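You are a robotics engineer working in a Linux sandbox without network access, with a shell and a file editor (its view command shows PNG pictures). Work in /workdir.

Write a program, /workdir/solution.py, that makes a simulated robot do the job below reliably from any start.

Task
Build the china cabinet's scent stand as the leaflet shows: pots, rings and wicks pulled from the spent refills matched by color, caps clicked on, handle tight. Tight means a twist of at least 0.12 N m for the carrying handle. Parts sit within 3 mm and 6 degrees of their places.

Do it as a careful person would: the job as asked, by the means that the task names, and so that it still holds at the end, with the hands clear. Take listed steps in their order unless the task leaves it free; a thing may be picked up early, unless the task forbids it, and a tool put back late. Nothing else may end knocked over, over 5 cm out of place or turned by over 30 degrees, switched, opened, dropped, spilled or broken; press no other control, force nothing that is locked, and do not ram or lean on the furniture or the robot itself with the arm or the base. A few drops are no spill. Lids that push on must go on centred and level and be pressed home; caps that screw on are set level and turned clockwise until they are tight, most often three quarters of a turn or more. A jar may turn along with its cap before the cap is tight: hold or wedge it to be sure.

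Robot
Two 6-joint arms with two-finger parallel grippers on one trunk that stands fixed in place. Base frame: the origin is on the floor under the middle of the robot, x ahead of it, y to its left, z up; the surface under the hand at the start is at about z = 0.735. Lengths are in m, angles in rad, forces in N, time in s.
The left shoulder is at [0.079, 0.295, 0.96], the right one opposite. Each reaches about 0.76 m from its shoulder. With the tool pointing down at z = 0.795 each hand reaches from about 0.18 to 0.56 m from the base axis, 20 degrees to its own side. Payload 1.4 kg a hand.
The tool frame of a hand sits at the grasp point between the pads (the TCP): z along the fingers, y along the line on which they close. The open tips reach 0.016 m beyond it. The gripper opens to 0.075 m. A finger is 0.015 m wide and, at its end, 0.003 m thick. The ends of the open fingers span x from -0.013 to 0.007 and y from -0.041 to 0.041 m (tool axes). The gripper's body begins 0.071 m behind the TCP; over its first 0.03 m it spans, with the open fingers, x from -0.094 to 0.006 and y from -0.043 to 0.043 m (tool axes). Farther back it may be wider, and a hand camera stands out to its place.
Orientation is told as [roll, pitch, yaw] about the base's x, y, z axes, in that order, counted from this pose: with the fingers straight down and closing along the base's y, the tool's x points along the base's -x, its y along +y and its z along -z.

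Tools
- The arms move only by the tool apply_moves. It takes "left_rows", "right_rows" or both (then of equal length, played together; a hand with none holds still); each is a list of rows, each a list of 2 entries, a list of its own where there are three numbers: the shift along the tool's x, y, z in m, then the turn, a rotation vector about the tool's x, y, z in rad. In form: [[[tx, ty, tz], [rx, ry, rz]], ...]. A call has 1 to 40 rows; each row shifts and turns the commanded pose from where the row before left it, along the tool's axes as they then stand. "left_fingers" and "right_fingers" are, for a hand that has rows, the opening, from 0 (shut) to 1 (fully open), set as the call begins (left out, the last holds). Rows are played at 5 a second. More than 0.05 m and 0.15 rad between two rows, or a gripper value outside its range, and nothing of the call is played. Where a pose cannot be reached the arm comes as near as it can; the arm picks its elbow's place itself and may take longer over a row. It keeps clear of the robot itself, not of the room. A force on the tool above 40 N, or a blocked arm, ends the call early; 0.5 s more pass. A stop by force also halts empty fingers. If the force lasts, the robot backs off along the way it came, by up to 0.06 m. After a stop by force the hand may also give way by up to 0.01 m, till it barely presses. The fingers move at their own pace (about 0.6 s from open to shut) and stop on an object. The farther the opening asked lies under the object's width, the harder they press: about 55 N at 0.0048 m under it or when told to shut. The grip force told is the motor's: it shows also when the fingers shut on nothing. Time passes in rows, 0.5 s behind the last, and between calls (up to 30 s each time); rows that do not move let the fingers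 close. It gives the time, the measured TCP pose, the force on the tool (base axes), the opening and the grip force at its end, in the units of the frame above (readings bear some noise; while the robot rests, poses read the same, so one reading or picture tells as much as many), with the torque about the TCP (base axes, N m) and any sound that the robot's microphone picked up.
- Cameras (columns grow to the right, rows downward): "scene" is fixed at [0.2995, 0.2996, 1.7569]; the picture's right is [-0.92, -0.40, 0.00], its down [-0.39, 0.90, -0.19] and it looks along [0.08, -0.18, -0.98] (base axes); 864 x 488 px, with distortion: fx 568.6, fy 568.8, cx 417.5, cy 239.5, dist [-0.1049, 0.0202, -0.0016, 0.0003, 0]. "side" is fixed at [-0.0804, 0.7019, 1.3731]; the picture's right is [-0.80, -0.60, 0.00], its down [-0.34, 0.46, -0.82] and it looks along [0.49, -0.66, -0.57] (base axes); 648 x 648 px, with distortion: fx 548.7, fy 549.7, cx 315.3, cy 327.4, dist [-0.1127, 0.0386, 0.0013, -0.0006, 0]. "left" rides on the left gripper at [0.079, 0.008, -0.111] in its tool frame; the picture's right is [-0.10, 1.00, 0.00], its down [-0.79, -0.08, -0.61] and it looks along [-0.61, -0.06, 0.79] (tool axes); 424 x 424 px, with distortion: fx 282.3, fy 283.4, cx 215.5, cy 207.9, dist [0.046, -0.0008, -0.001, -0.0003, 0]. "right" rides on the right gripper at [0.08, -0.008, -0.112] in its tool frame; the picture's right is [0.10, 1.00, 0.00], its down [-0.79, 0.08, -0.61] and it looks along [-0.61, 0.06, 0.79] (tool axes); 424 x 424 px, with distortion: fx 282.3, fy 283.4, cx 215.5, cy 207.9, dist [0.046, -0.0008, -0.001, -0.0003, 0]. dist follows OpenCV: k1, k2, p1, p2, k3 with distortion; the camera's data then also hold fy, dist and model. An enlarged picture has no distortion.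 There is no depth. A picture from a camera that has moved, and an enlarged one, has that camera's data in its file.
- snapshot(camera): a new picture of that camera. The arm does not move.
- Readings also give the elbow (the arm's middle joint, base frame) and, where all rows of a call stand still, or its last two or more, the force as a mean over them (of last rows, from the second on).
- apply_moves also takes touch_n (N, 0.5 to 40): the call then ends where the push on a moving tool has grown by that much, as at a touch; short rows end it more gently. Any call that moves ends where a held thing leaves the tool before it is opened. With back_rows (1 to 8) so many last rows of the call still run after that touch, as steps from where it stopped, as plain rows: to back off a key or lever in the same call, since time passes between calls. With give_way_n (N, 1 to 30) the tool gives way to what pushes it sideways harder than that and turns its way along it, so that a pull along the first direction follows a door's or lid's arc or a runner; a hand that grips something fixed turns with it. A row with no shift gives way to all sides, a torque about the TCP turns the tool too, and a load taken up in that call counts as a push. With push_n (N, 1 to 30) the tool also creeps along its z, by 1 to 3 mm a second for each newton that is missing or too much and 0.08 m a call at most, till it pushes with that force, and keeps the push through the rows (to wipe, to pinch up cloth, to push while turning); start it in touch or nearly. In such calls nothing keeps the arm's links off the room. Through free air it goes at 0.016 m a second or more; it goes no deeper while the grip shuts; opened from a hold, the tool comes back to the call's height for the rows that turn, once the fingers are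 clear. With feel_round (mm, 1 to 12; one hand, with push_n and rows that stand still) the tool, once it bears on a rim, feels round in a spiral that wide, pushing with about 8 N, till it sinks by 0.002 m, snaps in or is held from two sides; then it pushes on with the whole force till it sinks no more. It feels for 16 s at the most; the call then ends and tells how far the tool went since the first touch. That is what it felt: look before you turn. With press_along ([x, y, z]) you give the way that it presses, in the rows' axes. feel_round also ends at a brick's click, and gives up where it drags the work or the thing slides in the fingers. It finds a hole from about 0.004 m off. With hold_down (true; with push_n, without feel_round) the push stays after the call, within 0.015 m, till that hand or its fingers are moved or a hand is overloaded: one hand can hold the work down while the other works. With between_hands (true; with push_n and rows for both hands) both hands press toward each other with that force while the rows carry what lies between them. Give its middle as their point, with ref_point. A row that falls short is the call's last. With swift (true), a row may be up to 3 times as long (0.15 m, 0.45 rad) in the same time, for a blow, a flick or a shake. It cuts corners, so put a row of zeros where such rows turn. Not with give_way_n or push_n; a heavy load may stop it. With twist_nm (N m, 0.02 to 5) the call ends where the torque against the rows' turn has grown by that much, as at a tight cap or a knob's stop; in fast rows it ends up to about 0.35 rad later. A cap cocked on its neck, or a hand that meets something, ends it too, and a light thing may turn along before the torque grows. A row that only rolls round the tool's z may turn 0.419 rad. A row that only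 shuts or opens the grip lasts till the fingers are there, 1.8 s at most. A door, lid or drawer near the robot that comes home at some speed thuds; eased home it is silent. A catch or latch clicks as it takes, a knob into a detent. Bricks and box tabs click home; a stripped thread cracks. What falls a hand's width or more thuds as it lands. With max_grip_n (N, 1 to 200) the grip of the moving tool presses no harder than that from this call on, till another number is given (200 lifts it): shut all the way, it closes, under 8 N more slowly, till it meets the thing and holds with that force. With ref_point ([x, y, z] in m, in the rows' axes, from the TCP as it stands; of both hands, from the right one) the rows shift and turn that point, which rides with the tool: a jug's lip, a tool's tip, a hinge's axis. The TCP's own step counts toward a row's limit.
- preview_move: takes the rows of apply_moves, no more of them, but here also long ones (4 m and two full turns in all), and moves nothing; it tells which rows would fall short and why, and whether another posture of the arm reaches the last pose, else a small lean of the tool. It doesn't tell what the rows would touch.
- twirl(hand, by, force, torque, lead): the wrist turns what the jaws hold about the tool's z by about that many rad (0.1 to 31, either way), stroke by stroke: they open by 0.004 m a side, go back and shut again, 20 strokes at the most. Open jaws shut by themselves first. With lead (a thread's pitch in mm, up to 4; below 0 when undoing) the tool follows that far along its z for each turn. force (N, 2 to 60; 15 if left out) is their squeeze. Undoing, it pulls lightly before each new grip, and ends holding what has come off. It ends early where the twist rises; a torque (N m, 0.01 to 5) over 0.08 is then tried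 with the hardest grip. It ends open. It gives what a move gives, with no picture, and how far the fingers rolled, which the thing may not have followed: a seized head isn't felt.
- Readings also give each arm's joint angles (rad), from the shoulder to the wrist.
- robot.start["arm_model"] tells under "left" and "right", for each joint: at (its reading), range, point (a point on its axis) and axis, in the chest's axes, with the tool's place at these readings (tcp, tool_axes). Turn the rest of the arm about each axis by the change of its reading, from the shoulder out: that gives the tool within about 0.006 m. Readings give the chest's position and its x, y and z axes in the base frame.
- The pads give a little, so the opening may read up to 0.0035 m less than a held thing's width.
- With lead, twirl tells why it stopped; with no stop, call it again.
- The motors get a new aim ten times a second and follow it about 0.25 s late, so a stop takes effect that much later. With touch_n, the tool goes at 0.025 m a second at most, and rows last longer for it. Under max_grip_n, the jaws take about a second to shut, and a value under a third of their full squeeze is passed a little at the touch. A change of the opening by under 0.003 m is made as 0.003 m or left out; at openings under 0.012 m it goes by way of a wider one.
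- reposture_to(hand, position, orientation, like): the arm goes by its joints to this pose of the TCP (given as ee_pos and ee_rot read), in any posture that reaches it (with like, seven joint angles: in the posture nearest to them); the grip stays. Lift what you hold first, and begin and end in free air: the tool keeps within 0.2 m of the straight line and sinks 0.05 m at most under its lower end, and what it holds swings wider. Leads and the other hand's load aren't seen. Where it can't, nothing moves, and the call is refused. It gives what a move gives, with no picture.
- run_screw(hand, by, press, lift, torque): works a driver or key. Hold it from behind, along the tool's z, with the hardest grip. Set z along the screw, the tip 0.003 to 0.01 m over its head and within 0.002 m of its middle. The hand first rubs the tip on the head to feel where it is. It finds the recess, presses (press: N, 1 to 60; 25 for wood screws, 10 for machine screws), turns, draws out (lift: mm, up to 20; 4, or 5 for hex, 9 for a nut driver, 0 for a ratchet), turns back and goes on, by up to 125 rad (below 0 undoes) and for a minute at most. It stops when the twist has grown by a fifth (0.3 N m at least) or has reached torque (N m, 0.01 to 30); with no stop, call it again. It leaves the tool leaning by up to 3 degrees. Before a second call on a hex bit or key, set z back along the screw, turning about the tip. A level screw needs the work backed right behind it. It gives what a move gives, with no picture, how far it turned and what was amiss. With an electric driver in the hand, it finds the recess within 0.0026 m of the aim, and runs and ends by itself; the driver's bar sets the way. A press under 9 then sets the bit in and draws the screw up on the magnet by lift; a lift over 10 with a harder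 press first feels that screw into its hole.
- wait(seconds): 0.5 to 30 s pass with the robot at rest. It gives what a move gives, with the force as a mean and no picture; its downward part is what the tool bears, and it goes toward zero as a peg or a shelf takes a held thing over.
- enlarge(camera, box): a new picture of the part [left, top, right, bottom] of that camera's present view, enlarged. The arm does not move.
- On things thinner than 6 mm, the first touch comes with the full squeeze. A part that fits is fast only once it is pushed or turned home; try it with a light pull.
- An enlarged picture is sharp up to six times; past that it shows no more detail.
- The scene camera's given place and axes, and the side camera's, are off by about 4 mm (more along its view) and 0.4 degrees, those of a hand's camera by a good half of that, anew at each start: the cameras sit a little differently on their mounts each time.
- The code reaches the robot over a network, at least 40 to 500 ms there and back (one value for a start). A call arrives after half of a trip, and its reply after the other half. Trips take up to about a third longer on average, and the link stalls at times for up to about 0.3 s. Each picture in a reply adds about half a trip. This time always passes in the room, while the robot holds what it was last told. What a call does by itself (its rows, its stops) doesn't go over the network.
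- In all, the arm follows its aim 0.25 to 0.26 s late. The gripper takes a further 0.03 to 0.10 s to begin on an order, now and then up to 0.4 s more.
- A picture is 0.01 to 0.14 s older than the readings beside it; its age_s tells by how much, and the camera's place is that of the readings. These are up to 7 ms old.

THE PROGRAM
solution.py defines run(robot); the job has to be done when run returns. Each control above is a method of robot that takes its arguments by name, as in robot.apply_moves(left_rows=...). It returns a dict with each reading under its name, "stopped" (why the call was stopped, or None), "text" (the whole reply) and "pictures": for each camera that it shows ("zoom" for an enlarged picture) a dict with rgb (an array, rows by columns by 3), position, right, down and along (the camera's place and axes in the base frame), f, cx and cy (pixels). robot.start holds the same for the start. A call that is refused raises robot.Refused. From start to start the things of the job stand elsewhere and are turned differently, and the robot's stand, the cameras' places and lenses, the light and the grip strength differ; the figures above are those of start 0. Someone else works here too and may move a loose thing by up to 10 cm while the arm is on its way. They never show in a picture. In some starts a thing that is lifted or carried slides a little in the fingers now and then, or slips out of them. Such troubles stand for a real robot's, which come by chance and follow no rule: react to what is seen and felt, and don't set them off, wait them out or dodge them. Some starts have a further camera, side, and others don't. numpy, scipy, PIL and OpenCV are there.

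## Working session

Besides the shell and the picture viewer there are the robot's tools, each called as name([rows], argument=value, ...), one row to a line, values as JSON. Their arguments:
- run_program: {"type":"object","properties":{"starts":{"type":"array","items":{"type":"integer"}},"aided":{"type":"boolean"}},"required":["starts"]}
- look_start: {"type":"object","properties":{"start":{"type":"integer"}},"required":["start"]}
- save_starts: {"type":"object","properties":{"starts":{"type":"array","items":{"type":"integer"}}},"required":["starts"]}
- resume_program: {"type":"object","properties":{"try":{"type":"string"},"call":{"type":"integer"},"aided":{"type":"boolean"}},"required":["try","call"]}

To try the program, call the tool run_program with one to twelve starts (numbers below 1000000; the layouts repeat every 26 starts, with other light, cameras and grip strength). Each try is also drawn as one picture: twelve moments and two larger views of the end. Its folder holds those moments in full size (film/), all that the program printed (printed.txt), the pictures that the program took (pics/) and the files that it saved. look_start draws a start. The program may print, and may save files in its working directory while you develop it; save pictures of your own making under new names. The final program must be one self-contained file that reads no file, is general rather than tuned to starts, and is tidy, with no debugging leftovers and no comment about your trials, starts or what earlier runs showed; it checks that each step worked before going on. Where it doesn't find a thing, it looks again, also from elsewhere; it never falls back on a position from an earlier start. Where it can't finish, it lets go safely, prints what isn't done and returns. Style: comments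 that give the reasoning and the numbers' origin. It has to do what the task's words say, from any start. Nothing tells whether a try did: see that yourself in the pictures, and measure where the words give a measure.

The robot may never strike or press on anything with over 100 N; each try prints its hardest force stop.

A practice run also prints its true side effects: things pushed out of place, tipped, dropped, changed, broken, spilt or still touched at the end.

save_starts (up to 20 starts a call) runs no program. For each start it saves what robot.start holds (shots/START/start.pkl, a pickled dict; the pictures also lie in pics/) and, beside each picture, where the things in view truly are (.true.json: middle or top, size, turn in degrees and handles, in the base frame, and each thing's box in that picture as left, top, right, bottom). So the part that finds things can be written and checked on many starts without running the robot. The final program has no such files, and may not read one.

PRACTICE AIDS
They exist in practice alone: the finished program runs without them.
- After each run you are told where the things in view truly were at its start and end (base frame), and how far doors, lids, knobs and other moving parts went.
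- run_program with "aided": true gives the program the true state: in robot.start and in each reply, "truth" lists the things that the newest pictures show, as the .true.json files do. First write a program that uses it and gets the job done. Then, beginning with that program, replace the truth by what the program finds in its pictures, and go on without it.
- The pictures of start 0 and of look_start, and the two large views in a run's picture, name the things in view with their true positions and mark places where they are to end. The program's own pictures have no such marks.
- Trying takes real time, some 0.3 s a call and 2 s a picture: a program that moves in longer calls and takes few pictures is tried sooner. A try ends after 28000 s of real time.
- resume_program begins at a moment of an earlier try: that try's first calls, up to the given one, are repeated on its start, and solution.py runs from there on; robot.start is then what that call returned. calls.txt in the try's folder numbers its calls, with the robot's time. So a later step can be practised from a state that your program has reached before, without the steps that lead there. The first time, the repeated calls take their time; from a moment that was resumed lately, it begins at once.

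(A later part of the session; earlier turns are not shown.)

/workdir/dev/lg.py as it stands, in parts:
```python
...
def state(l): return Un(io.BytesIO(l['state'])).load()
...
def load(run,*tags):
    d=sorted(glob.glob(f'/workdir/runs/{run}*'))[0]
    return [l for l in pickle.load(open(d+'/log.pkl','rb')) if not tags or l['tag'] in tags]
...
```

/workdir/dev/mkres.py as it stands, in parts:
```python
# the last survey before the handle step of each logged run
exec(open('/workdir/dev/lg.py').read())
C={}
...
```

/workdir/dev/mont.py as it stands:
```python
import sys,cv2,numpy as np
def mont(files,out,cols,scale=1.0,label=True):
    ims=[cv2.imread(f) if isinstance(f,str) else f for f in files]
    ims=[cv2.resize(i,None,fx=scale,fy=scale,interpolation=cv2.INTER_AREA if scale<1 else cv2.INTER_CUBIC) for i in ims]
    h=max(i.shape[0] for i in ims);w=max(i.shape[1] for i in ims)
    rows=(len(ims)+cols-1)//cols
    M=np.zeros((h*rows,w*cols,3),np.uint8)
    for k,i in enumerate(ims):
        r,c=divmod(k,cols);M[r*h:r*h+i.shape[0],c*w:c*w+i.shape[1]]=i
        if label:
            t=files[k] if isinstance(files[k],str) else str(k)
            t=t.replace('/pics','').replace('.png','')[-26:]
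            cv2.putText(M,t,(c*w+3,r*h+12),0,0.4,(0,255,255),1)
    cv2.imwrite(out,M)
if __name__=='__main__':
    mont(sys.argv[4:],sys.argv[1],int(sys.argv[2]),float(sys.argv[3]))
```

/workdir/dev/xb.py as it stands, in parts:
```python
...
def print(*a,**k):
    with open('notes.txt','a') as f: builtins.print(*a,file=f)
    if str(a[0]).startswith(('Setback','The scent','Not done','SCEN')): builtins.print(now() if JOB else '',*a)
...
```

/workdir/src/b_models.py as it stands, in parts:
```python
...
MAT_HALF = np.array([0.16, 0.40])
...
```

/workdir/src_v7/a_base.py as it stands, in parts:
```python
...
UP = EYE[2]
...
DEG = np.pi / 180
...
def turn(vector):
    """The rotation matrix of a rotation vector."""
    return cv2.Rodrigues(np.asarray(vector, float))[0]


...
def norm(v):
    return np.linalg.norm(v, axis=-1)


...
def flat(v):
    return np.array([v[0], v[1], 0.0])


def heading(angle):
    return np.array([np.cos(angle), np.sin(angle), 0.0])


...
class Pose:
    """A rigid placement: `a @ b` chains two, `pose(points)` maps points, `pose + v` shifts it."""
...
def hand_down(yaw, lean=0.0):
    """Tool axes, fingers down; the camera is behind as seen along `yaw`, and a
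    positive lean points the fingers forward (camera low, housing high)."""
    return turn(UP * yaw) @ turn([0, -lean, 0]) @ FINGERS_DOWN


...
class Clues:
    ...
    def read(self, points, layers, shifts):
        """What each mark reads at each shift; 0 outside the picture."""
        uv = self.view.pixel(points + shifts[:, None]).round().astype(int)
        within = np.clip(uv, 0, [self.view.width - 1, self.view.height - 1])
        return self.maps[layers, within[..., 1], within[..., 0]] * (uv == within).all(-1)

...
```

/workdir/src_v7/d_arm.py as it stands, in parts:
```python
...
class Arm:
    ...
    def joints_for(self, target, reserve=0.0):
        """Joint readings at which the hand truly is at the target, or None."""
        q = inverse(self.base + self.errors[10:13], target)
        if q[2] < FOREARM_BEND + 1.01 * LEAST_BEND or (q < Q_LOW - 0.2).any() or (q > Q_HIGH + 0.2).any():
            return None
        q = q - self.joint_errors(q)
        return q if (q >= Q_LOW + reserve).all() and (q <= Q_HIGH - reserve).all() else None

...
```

```bash
cd /workdir; awk '{n=substr($0,2,4)+0} /Setback/|| (n>=255 && n<=300) || (n>=440 && n<=760)' runs/054_start292/notes.txt | grep -v "check stand\|  stand\|press\|above\|lowered" | cut -c1-190 | head -120
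```

```text
[ 256 t  344 r  601 c  72]   close left purple refill held score 0.94 share 0.62/112 moved [ 0.3  0.2 -0.1] [ 0.   0.7 -0.6] no truth
[ 258 t  349 r  610 c  72]   close right purple refill  score 0.90 share 0.66/82 moved [-2.5 -2.7 -2.3] [ 0.2 -0.5  0.3] no truth
[ 261 t  353 r  616 c  72] clasp right purple refill lean 61 w 0.04
[ 262 t  357 r  623 c  72] pull ['heard: pop'] w 0.0056
[ 263 t  360 r  629 c  72] STOP right [ 0.098   0.168   2.018   0.361  -0.9428 -0.801 ] 24 [-1.     -0.25    2.1     0.669  -0.9828 -0.796 ] ['stopped in row 8 (right hand): the held thing l
Setback: the right arm stopped: stopped in row 8 (right hand): the held thing left the tool; the commanded pose is now the measured one.
[ 282 t  377 r  683 c  83] survey loose 8 built 5 missing ['cap']
[ 285 t  393 r  694 c  83]   close left purple wick held score 0.88 share 0.94/69 moved [-0.  -0.1  0.1] [0.8 0.4 0.1] no truth
[ 440 t  614 r 1107 c 117]   close right green empty refill held score 0.80 share 0.74/95 moved [-0.9  0.   0.5] [0. 1. 0.] no truth
[ 444 t  619 r 1117 c 117] down right green empty refill [ 0.4359 -0.2375  0.743 ]
[ 455 t  622 r 1169 c 131] survey loose 8 built 8 missing ['cap']
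[ 455 t  622 r 1170 c 131] plan cap left cost 1.7 at [0.5416 0.2305 0.7594] rest [0.4775 0.2458 0.7691]
[ 458 t  644 r 1180 c 134]   close left cap  score 0.62 share 0.43/189 moved [-2.  -4.8  0.4] [-0.6  2.3 -7. ] no truth
[ 459 t  644 r 1192 c 139]   close left cap  score 0.65 share 0.48/198 moved [-2.5 -9.7 -3. ] [-18.5   2.8  -1. ] no truth
[ 460 t  644 r 1199 c 141]   close left cap  score 0.63 share 0.45/141 moved [-0.9  1.8  1.2] [-1.8 -3.6 -9.2] no truth
Setback: the cap is not where it was.
[ 475 t  664 r 1252 c 152] survey loose 8 built 8 missing ['cap']
[ 475 t  664 r 1252 c 153] plan cap left cost 0.0 at [0.5436 0.2227 0.764 ] rest None
[ 478 t  682 r 1259 c 153]   close left cap  score 0.90 share 0.79/205 moved [-2.4  0.5 -1.8] [0.2 0.3 0. ] no truth
[ 484 t  688 r 1265 c 153] clasp left cap lean 10 w 0.0318
[ 488 t  692 r 1278 c 156]   close left cap held score 0.83 share 0.81/176 moved [-0.2  0.4  1.9] [ 0.4 -0.1 -0. ] no truth
[ 511 t  711 r 1355 c 167] survey loose 7 built 9 missing ['cap']
[ 511 t  711 r 1356 c 168] plan cap right cost 0.9 at [ 0.5575 -0.1959  0.7594] rest [ 0.3573 -0.0592  0.7643]
[ 514 t  728 r 1364 c 170]   close right cap  score 0.84 share 0.72/221 moved [-1.9  7.  -1. ] [-4.1  0.5 -0.6] no truth
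[ 520 t  737 r 1371 c 170] clasp right cap lean 16 w 0.0314
[ 526 t  750 r 1388 c 170] down right cap [ 0.3707 -0.0708  0.7594]
[ 537 t  756 r 1435 c 181] survey loose 7 built 9 missing ['cap']
[ 537 t  756 r 1435 c 181] plan cap left cost 1.7 at [ 0.3548 -0.0591  0.7594] rest [0.4775 0.2458 0.7691]
[ 540 t  775 r 1441 c 183]   close left cap  score 0.76 share 0.77/171 moved [-0.4  0.4  4.2] [-2.2  0.7 -0.6] no truth
[ 545 t  782 r 1444 c 183] clasp left cap lean 51 w 0.0314
[ 548 t  792 r 1458 c 185]   close left cap held score 0.87 share 0.81/139 moved [-0.3 -0.1 -0.3] [-0.1  0.1 -0.9] no truth
[ 552 t  798 r 1463 c 185] down left cap [0.4763 0.2398 0.743 ]
[ 563 t  801 r 1498 c 195] survey loose 7 built 9 missing ['cap']
[ 563 t  801 r 1499 c 195] plan cap left cost 1.7 at [0.48   0.2452 0.7594] rest [0.472  0.2405 0.7681]
[ 566 t  817 r 1506 c 197]   close left cap  score 0.51 share 0.40/198 moved [-3.4 -6.6 -2.3] [-0.2 -1.   9. ] no truth
[ 567 t  817 r 1513 c 201]   close left cap  score 0.49 share 0.40/207 moved [-3.9 -6.8 -4.4] [8.2 2.8 1.9] no truth
[ 568 t  817 r 1520 c 204]   close left cap  score 0.47 share 0.31/227 moved [-2.2 -1.5  0.5] [ 0.9 -3.2 -5.2] no truth
Setback: the cap is not where it was.
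[ 583 t  833 r 1563 c 213] survey loose 7 built 9 missing ['cap']
[ 583 t  833 r 1563 c 213] plan cap left cost 0.0 at [0.4795 0.2389 0.764 ] rest None
[ 586 t  848 r 1569 c 214]   close left cap  score 0.85 share 0.73/213 moved [-1.6  0.1 -1.7] [ 0.2  0.4 -0.1] no truth
[ 590 t  853 r 1574 c 214] clasp left cap lean 10 w 0.0311
[ 594 t  858 r 1586 c 216]   close left cap held score 0.87 share 0.87/167 moved [-0.6  0.6  0.8] [ 0.5 -0.1 -0.4] no truth
[ 621 t  880 r 1646 c 225] survey loose 6 built 10 missing ['cap']
[ 621 t  880 r 1647 c 225] plan cap left cost 0.8 at [0.5876 0.3068 0.7594] rest [0.477  0.243  0.7643]
[ 624 t  896 r 1657 c 227]   close left cap  score 0.86 share 0.86/214 moved [-2.4 -2.6 -1.8] [ 1.4 -1.3  9.3] no truth
[ 630 t  904 r 1666 c 227] clasp left cap lean 17 w 0.0311
[ 636 t  914 r 1680 c 227] down left cap [0.4776 0.2186 0.7594]
[ 647 t  920 r 1714 c 237] survey loose 6 built 10 missing ['cap']
[ 647 t  920 r 1716 c 237] plan cap left cost 1.7 at [0.48   0.2374 0.7594] rest [0.472  0.2405 0.7681]
[ 650 t  935 r 1724 c 239]   close left cap  score 0.78 share 0.80/193 moved [-3.4  3.9 -2.4] [-0.5  1.2 -0.3] no truth
[ 656 t  943 r 1733 c 239] clasp left cap lean 39 w 0.0311
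[ 659 t  950 r 1749 c 241]   close left cap held score 0.82 share 0.74/170 moved [-0.1  0.4 -2.6] [-0.  -0.1  0.1] no truth
[ 663 t  956 r 1757 c 241] down left cap [0.4799 0.2409 0.743 ]
[ 674 t  960 r 1799 c 251] survey loose 6 built 10 missing ['cap']
[ 674 t  960 r 1800 c 251] plan cap left cost 1.7 at [0.4819 0.2471 0.7594] rest [0.472  0.2405 0.7681]
[ 677 t  976 r 1807 c 253]   close left cap  score 0.50 share 0.37/193 moved [-3.7 -5.  -1.1] [-2.4  1.7  7.7] no truth
[ 678 t  976 r 1817 c 258]   close left cap  score 0.49 share 0.40/198 moved [-4.4 -5.5 -4.3] [5.7 3.7 0. ] no truth
[ 679 t  976 r 1826 c 260]   close left cap  score 0.46 share 0.32/227 moved [-4.6 -0.9 -0.9] [ 2.7  1.7 16. ] no truth
Setback: the cap is not where it was.
[ 694 t  992 r 1861 c 270] survey loose 6 built 10 missing ['cap']
[ 694 t  992 r 1861 c 270] plan cap left cost 0.0 at [0.4805 0.2388 0.764 ] rest None
[ 697 t 1008 r 1867 c 271]   close left cap  score 0.89 share 0.79/205 moved [-0.8  2.7 -1.7] [0.2 0.3 2.7] no truth
[ 701 t 1013 r 1872 c 271] clasp left cap lean 10 w 0.0318
[ 705 t 1017 r 1883 c 273]   close left cap held score 0.89 share 0.82/182 moved [-0.   0.4  0.5] [ 0.  -0.1  2.9] no truth
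[ 734 t 1041 r 1949 c 281] survey loose 5 built 11 missing ['cap']
Setback: out of the left arm's reach.
[ 745 t 1051 r 1973 c 290] survey loose 5 built 11 missing ['cap']
Setback: out of the left arm's reach.
[ 756 t 1062 r 1997 c 299] survey loose 5 built 11 missing ['cap']
Setback: out of the left arm's reach.
Setback: out of the left arm's reach.
Setback: out of the left arm's reach.
Setback: out of the left arm's reach.
Setback: out of the left arm's reach.
Setback: out of the left arm's reach.
Setback: out of the left arm's reach.
Setback: out of the left arm's reach.
Setback: out of the left arm's reach.
Setback: out of the left arm's reach.
Setback: out of the left arm's reach.
Setback: out of the left arm's reach.
Setback: out of the left arm's reach.
Setback: out of the left arm's reach.
```

View /workdir/runs/054_start292/film.png

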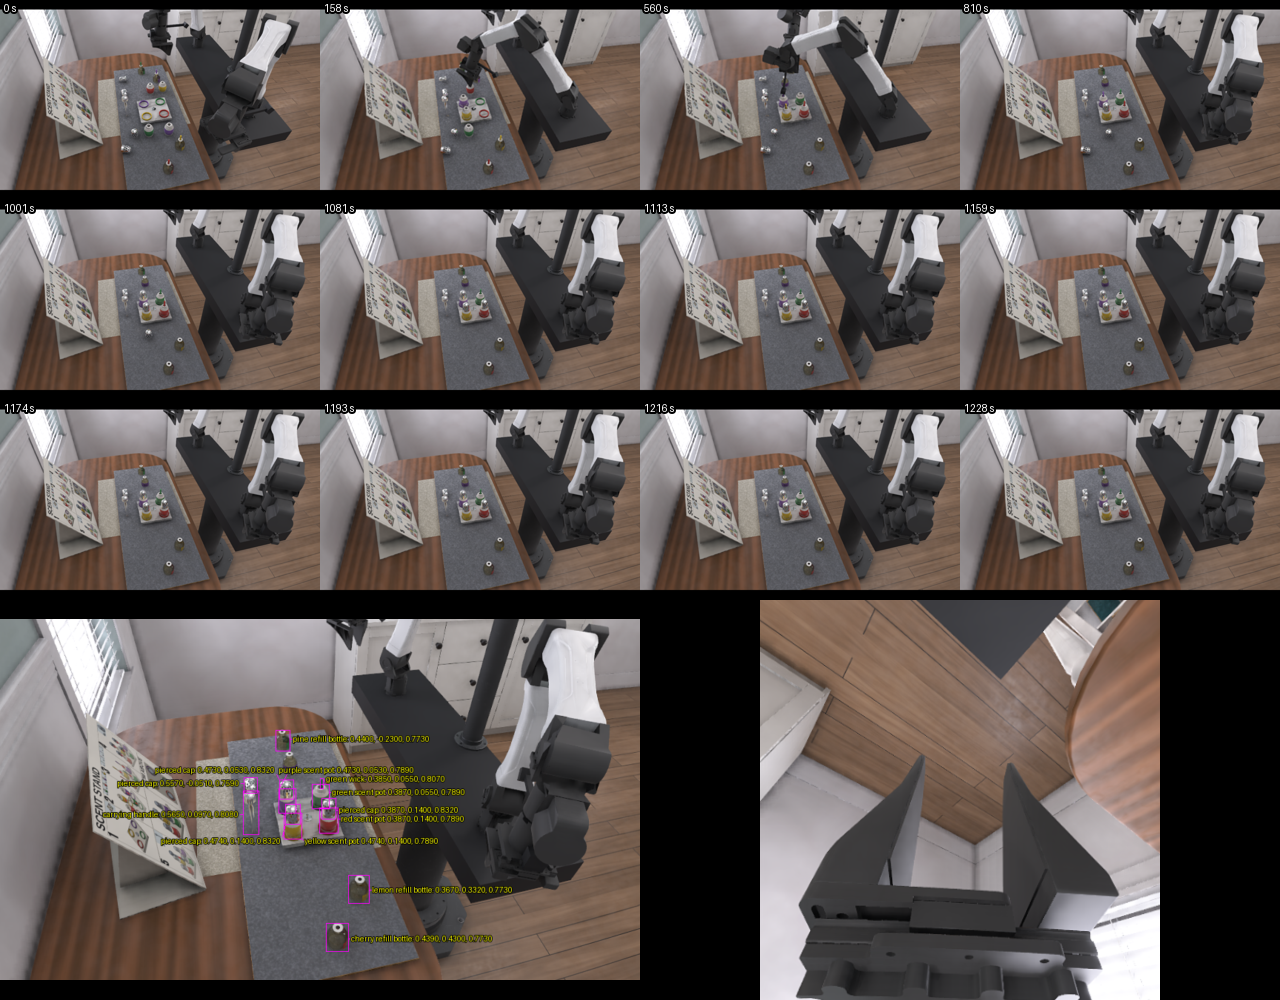

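```bash
cd /workdir; cat dev/mkres.py; cat > dev/q58.py <<'E'
exec(open('/workdir/dev/lg.py').read())
l=[l for l in load('054_start292','top')][-1]
eyes,=state(l);r=eyes.room
for arm in eyes.arms:
  print(arm.name,np.round(arm.errors[:6]/DEG,1))
  for lean,height in ((-.3,.25),(-.3,.2),(-.3,.17),(-.15,.25),(-.15,.2),(0,.25),(0,.2)):
    o=[]
    for y in (.05,.3):
        target=r.mat([0,arm.side*y,0]);out=np.arctan2(*(target-arm.base)[[1,0]])
        R=turn(heading(out+np.pi/2)*-lean)@hand_down(out)
        ok=[round(m,2) for m in np.arange(0,.4,.02) if arm.joints_for(Pose(target-heading(out)*(.05+m)+UP*height,R),.03) is not None]
        o.append((round(norm(flat(target-arm.base)),2),ok[:1]+ok[-1:]))
    print('  ',lean,height,str(o).replace('np.float64',''))
print(r.mat.p,MAT_HALF)
E
python3 dev/q58.py; grep -l "nowhere" runs/*/notes.txt runs/*/printed.txt
```

```text
# the last survey before the handle step of each logged run
exec(open('/workdir/dev/lg.py').read())
C={}
for d in sorted(d for p in sys.argv[1:] for d in glob.glob('/workdir/runs/'+p+'*')):
    for l in pickle.load(open(d+'/log.pkl','rb')):
        if l['tag']=='top' and len(state(l)[0].room.built)==12:
            t=[float(x.split()[1]) for x in open(d+'/calls.txt') if x.split()[0]==str(l['n'])][0]
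            C[os.path.basename(d),l['n']]=(t,l['state']);print(os.path.basename(d),l['n'],t);break
pickle.dump(C,open('/workdir/tmp/resumes.pkl','wb'))
left [ 0.3 -0.4 -0.3 -0.1  0.9 -8.7]
   -0.3 0.25 [((0.42), []), ((0.4), [])]
   -0.3 0.2 [((0.42), [(0.14), (0.3)]), ((0.4), [(0.12), (0.28)])]
   -0.3 0.17 [((0.42), [(0.08), (0.36)]), ((0.4), [(0.06), (0.34)])]
   -0.15 0.25 [((0.42), []), ((0.4), [])]
   -0.15 0.2 [((0.42), [(0.06), (0.3)]), ((0.4), [(0.04), (0.28)])]
   0 0.25 [((0.42), [(0.06), (0.22)]), ((0.4), [(0.04), (0.2)])]
   0 0.2 [((0.42), [(0.0), (0.32)]), ((0.4), [(0.0), (0.28)])]
right [ 0.7 -0.5 -0.3 -1.6  2.6 -0.9]
   -0.3 0.25 [((0.52), []), ((0.4), [])]
   -0.3 0.2 [((0.52), [(0.26), (0.38)]), ((0.4), [(0.14), (0.26)])]
   -0.3 0.17 [((0.52), [(0.18), (0.38)]), ((0.4), [(0.06), (0.34)])]
   -0.15 0.25 [((0.52), []), ((0.4), [])]
   -0.15 0.2 [((0.52), [(0.16), (0.38)]), ((0.4), [(0.04), (0.28)])]
   0 0.25 [((0.52), [(0.18), (0.32)]), ((0.4), [(0.06), (0.2)])]
   0 0.2 [((0.52), [(0.08), (0.38)]), ((0.4), [(0.0), (0.28)])]
[0.4467 0.0916 0.743 ] [0.16 0.4 ]
```

```bash
cd /workdir; for f in runs/0[3-5]*/notes.txt; do n=$(grep -c "survey loose" $f); grep "missing \['" $f | sed 's/.*missing//' | sort | uniq -c | while read l; do echo "${f:5:13} $l of $n"; done; done; sed -n '/^class View/,/^def within/p' src/a_base.py; sed -n '/^class Clues/,$p' src/a_base.py
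```

```text
031_start123/ 1  ['cap'] of 9
053_start283/ 12  ['cap'] of 23
054_start292/ 36  ['cap'] of 36
class View:
    """A picture with its camera."""

    def __init__(self, picture, pose=None):
        self.rgb = picture["rgb"]
        self.height, self.width = self.rgb.shape[:2]
        self.smooth = cv2.GaussianBlur(self.rgb.astype(np.float32), (0, 0), 0.7)
        u, _, vt = np.linalg.svd(np.stack([picture[k] for k in ("right", "down", "along")], 1))
        self.pose = pose or Pose(picture["position"], u @ vt)
        self.f = np.array([picture["f"], picture.get("fy", picture["f"])])
        self.centre = np.array([picture["cx"], picture["cy"]])
        self.dist = np.array(picture.get("dist", np.zeros(5)), float)

    def placed(self, pose):
        other = copy.copy(self)
        other.pose = pose
        return other

    def depth(self, points):
        return (np.asarray(points) - self.pose.p) @ self.pose.z

    def pixel(self, points):
        local = (np.asarray(points) - self.pose.p) @ self.pose.R
        xy = local[..., :2] / np.maximum(local[..., 2:], 0.005)
        r2 = np.minimum((xy * xy).sum(-1, keepdims=True), 1.5)
        k1, k2, p1, p2 = self.dist[:4]
        skew = np.array([p2, p1])
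        return self.centre + self.f * (xy * (1 + k1 * r2 + k2 * r2 * r2 + 2 * (xy @ skew)[..., None]) + r2 * skew)

    def inside(self, points, border=3):
        uv = self.pixel(points)
        limit = np.array([self.width, self.height]) - 1 - border
        return ((uv > border) & (uv < limit)).all(-1) & (self.depth(points) > 0.02)

    def ray(self, uv):
        K = np.array([[self.f[0], 0, self.centre[0]], [0, self.f[1], self.centre[1]], [0, 0, 1]])
        xy = cv2.undistortPoints(np.asarray(uv, float).reshape(1, 1, 2), K, self.dist)[0, 0]
        return unit(self.pose.R @ np.r_[xy, 1])

    def on_plane(self, uv, z):
        d = self.ray(uv)
        return self.pose.p + d * (z - self.pose.p[2]) / d[2]

    def sample(self, uv, image=None):
        uv = uv.astype(np.float32)
        return cv2.remap(self.smooth if image is None else image, uv[..., 0], uv[..., 1],
                         cv2.INTER_LINEAR, borderMode=cv2.BORDER_REPLICATE)

    def outline(self, points):
        return cv2.convexHull(self.pixel(points).astype(np.float32))

    def box_round(self, points, least=72):
        """A square box for enlarge that holds the points, within the picture. 72 pixels are enlarged sixfold."""
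        uv = self.pixel(np.reshape(points, (-1, 3)))
        size = int(np.clip(np.ptp(uv, axis=0).max() + 2, least, min(self.width, self.height)))
        corner = np.clip((uv.min(0) + uv.max(0) - size) / 2, 0, [self.width - size, self.height - size]).astype(int)
        return [int(v) for v in (*corner, *(corner + size))]


def within(outlines, uv):
class Clues:
    """Maps of a view, each from 0 to 1. Colours count against `grey`, the mat's, which takes
    out the light and the camera's cast. Marks may be `slack` pixels off."""

    def __init__(self, view, grey, slack):
        log = np.log((view.smooth + 6) / (grey + 6)).astype(np.float32)
        gx, gy = (cv2.Sobel(log, -1, *order, scale=1 / 8) for order in ((1, 0), (0, 1)))
        xx, xy, yy = (gx * gx).mean(2), (gx * gy).mean(2), (gy * gy).mean(2)
        disc = cv2.getStructuringElement(cv2.MORPH_ELLIPSE, (2 * slack + 1,) * 2)
        maps = []
        for angle in np.arange(WAYS, dtype=np.float32) * 2 * np.pi / WAYS:
            aligned = ((xx - yy) * np.cos(angle) + 2 * xy * np.sin(angle)) / (xx + yy + 1e-9)
            # The mat's own grain has slopes of about 0.015 a pixel.
            edge = ramp(aligned, 0.5, 0.9) * (xx + yy) / (xx + yy + 0.035 ** 2)
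            maps.append(blur(cv2.dilate(edge, disc), 0.4 + slack / 2))
        light = log.mean(2)
        chroma = log - light[..., None]
        strength = norm(chroma) + 1e-6
        along = {name: chroma @ hue.astype(np.float32) for name, hue in HUES.items()}
        # A tint needs half its ring's strength, and its hue to within 13 degrees. The refills' glass is a dull olive.
        tints = [ramp(along[name] / norm(CHROMAS[name]), 0.25, 0.55) * ramp(along[name] / strength, 0.94, 0.975)
                 for name in HUES]
        olive = ramp(along["yellow"], 0.04, 0.1) * ramp(along["yellow"] / strength, 0.9, 0.95) * ramp(light, 0.25, 0.1)
        # Busy is where the picture changes in every direction, as it does not at a plain border.
        xx, xy, yy = (blur(m, 2.5 * slack) for m in (xx, xy, yy))
        busy = np.sqrt(np.maximum((xx + yy) / 2 - np.hypot((xx - yy) / 2, xy), 0))
        tinted = np.max(tints, 0)
        ground = cv2.medianBlur(np.clip(128 + 100 * light, 0, 255).astype(np.uint8), 91) / np.float32(100) - 1.28
        maps += [ramp(light, 0.1, 0.35) * ramp(strength, 0.2, 0.12), np.maximum(olive, tinted),
                 ramp(busy, 0.015, 0.045), ramp(ground - light, 0.03, 0.18), tinted, *tints]
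        self.view, self.maps, self.chroma = view, np.array(maps, np.float32), chroma

    def read(self, points, layers, shifts):
        """What each mark reads at each shift; 0 outside the picture."""
        uv = self.view.pixel(points + shifts[:, None]).round().astype(int)
        within = np.clip(uv, 0, [self.view.width - 1, self.view.height - 1])
        return self.maps[layers, within[..., 1], within[..., 0]] * (uv == within).all(-1)

    def rate(self, marks, pose, shifts, shown=None):
        """How well a model matches at each shift, from 0 to 1. marks(eye) gives groups of
        (weight, map, points) or (weight, None, edges); a weight below 0 asks for absence."""
        total, weights = np.zeros(len(shifts)), 1e-6
        for weight, layers, rows in marks(pose.inv()(self.view.pose.p)):
            if layers is None:
                rows = posed_edges(rows, pose)
                normal = edge_normals(self.view, rows)[1]
                points, layers = rows[:, :3], (np.arctan2(normal[:, 1], normal[:, 0]) * WAYS / np.pi).round() % WAYS
            else:
                points = pose(rows)
            seen = self.view.inside(points + shifts.mean(0))
            if shown and len(points):
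                seen &= shown(self.view, points)
            if seen.any():
                weight *= min(seen.sum() / 8, 1)  # a glimpse counts for less
                layers = np.broadcast_to(layers, seen.shape)[seen].astype(int)
                mean = self.read(points[seen], layers, shifts).mean(1)
                total += abs(weight) * np.log(0.2 + (mean if weight > 0 else 1 - mean))
                weights += abs(weight)
        # A geometric mean, so that one group that is quite missing tells against the match.
        return (np.exp(total / weights) - 0.2) * (weights > 1e-3)

    def search(self, marks, poses, shifts):
        """The best match among all these poses at all these shifts, as (score, pose)."""
        scores = np.array([self.rate(marks, pose, shifts) for pose in poses])
        i, k = np.unravel_index(scores.argmax(), scores.shape)
        return scores[i, k], poses[i] + shifts[k]
```

```bash
cd /workdir; ls; ls dev src; wc -l src/*.py; cat src/header.txt
```

```text
__pycache__
dev
pics
runs
shots
solution.py
src
src_v1
src_v2
src_v3
src_v4
src_v5
src_v6
src_v6b
src_v7
start0
tmp
dev:
aid.py
b.sh
base.py
cal.pkl
cl.py
e1.py
e10.py
e11.py
e12.py
e2.py
e3.py
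e30.py
e31.py
e32.py
e33.py
e34.py
e35.py
e36.py
e37.py
e4.py
e5.py
e6.py
e7.py
e8.py
e9.py
ed.py
final_a.py
final_b.py
fix.pkl
full.py
g1.py
g2.py
g3.py
kin.py
lay.py
lg.py
mkres.py
mock.py
mont.py
ov.py
overs.pkl
p1.py
p10.py
p2.py
p3.py
p4.py
p40.py
p5.py
p6.py
p7.py
p8.py
p9.py
parts.pkl
q1.py
q10.py
q11.py
q12.py
q13.py
q14.py
q15.py
q16.py
q2.py
q20.py
q3.py
q30.py
q31.py
q32.py
q33.py
q34.py
q35.py
q36.py
q37.py
q38.py
q4.py
q40.py
q41.py
q42.py
q43.py
q44.py
q45.py
q46.py
q47.py
q48.py
q49.py
q5.py
q50.py
q51.py
q52.py
q53.py
q54.py
q55.py
q56.py
q57.py
q58.py
q6.py
q7.py
q8.py
q9.py
rc.py
show.py
sv.py
tidy.py
tops.py
v2.py
vis.py
way104.pkl
xb.py

src:
a_base.py
b_models.py
c_room.py
d_arm.py
e_sight.py
f_plan.py
g_job.py
header.txt
   430 src/a_base.py
   240 src/b_models.py
   233 src/c_room.py
   243 src/d_arm.py
   339 src/e_sight.py
   240 src/f_plan.py
   665 src/g_job.py
  2390 total
"""Builds the china cabinet's scent stand in the leaflet's order: pots, wicks, caps, handle.

Seeing: the scene camera surveys the table, and models of the parts are matched to its picture.
Before every grasp and every insertion the hand's own camera looks again, at the part and at the
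stand, because the motors' readings are some millimetres and degrees off.

Planning: each part is planned backward from its seat, with a model of the arms and the room.
A part that lies on its side is first stood up, or laid where a hand can stand it up.

Checking: a pot or a wick is looked at where it was left, a cap has to be heard to snap on, and the
handle has to stop the wrist twice. After any setback the hands withdraw, the table is surveyed
anew, and the work goes on from what is seen.
"""
```

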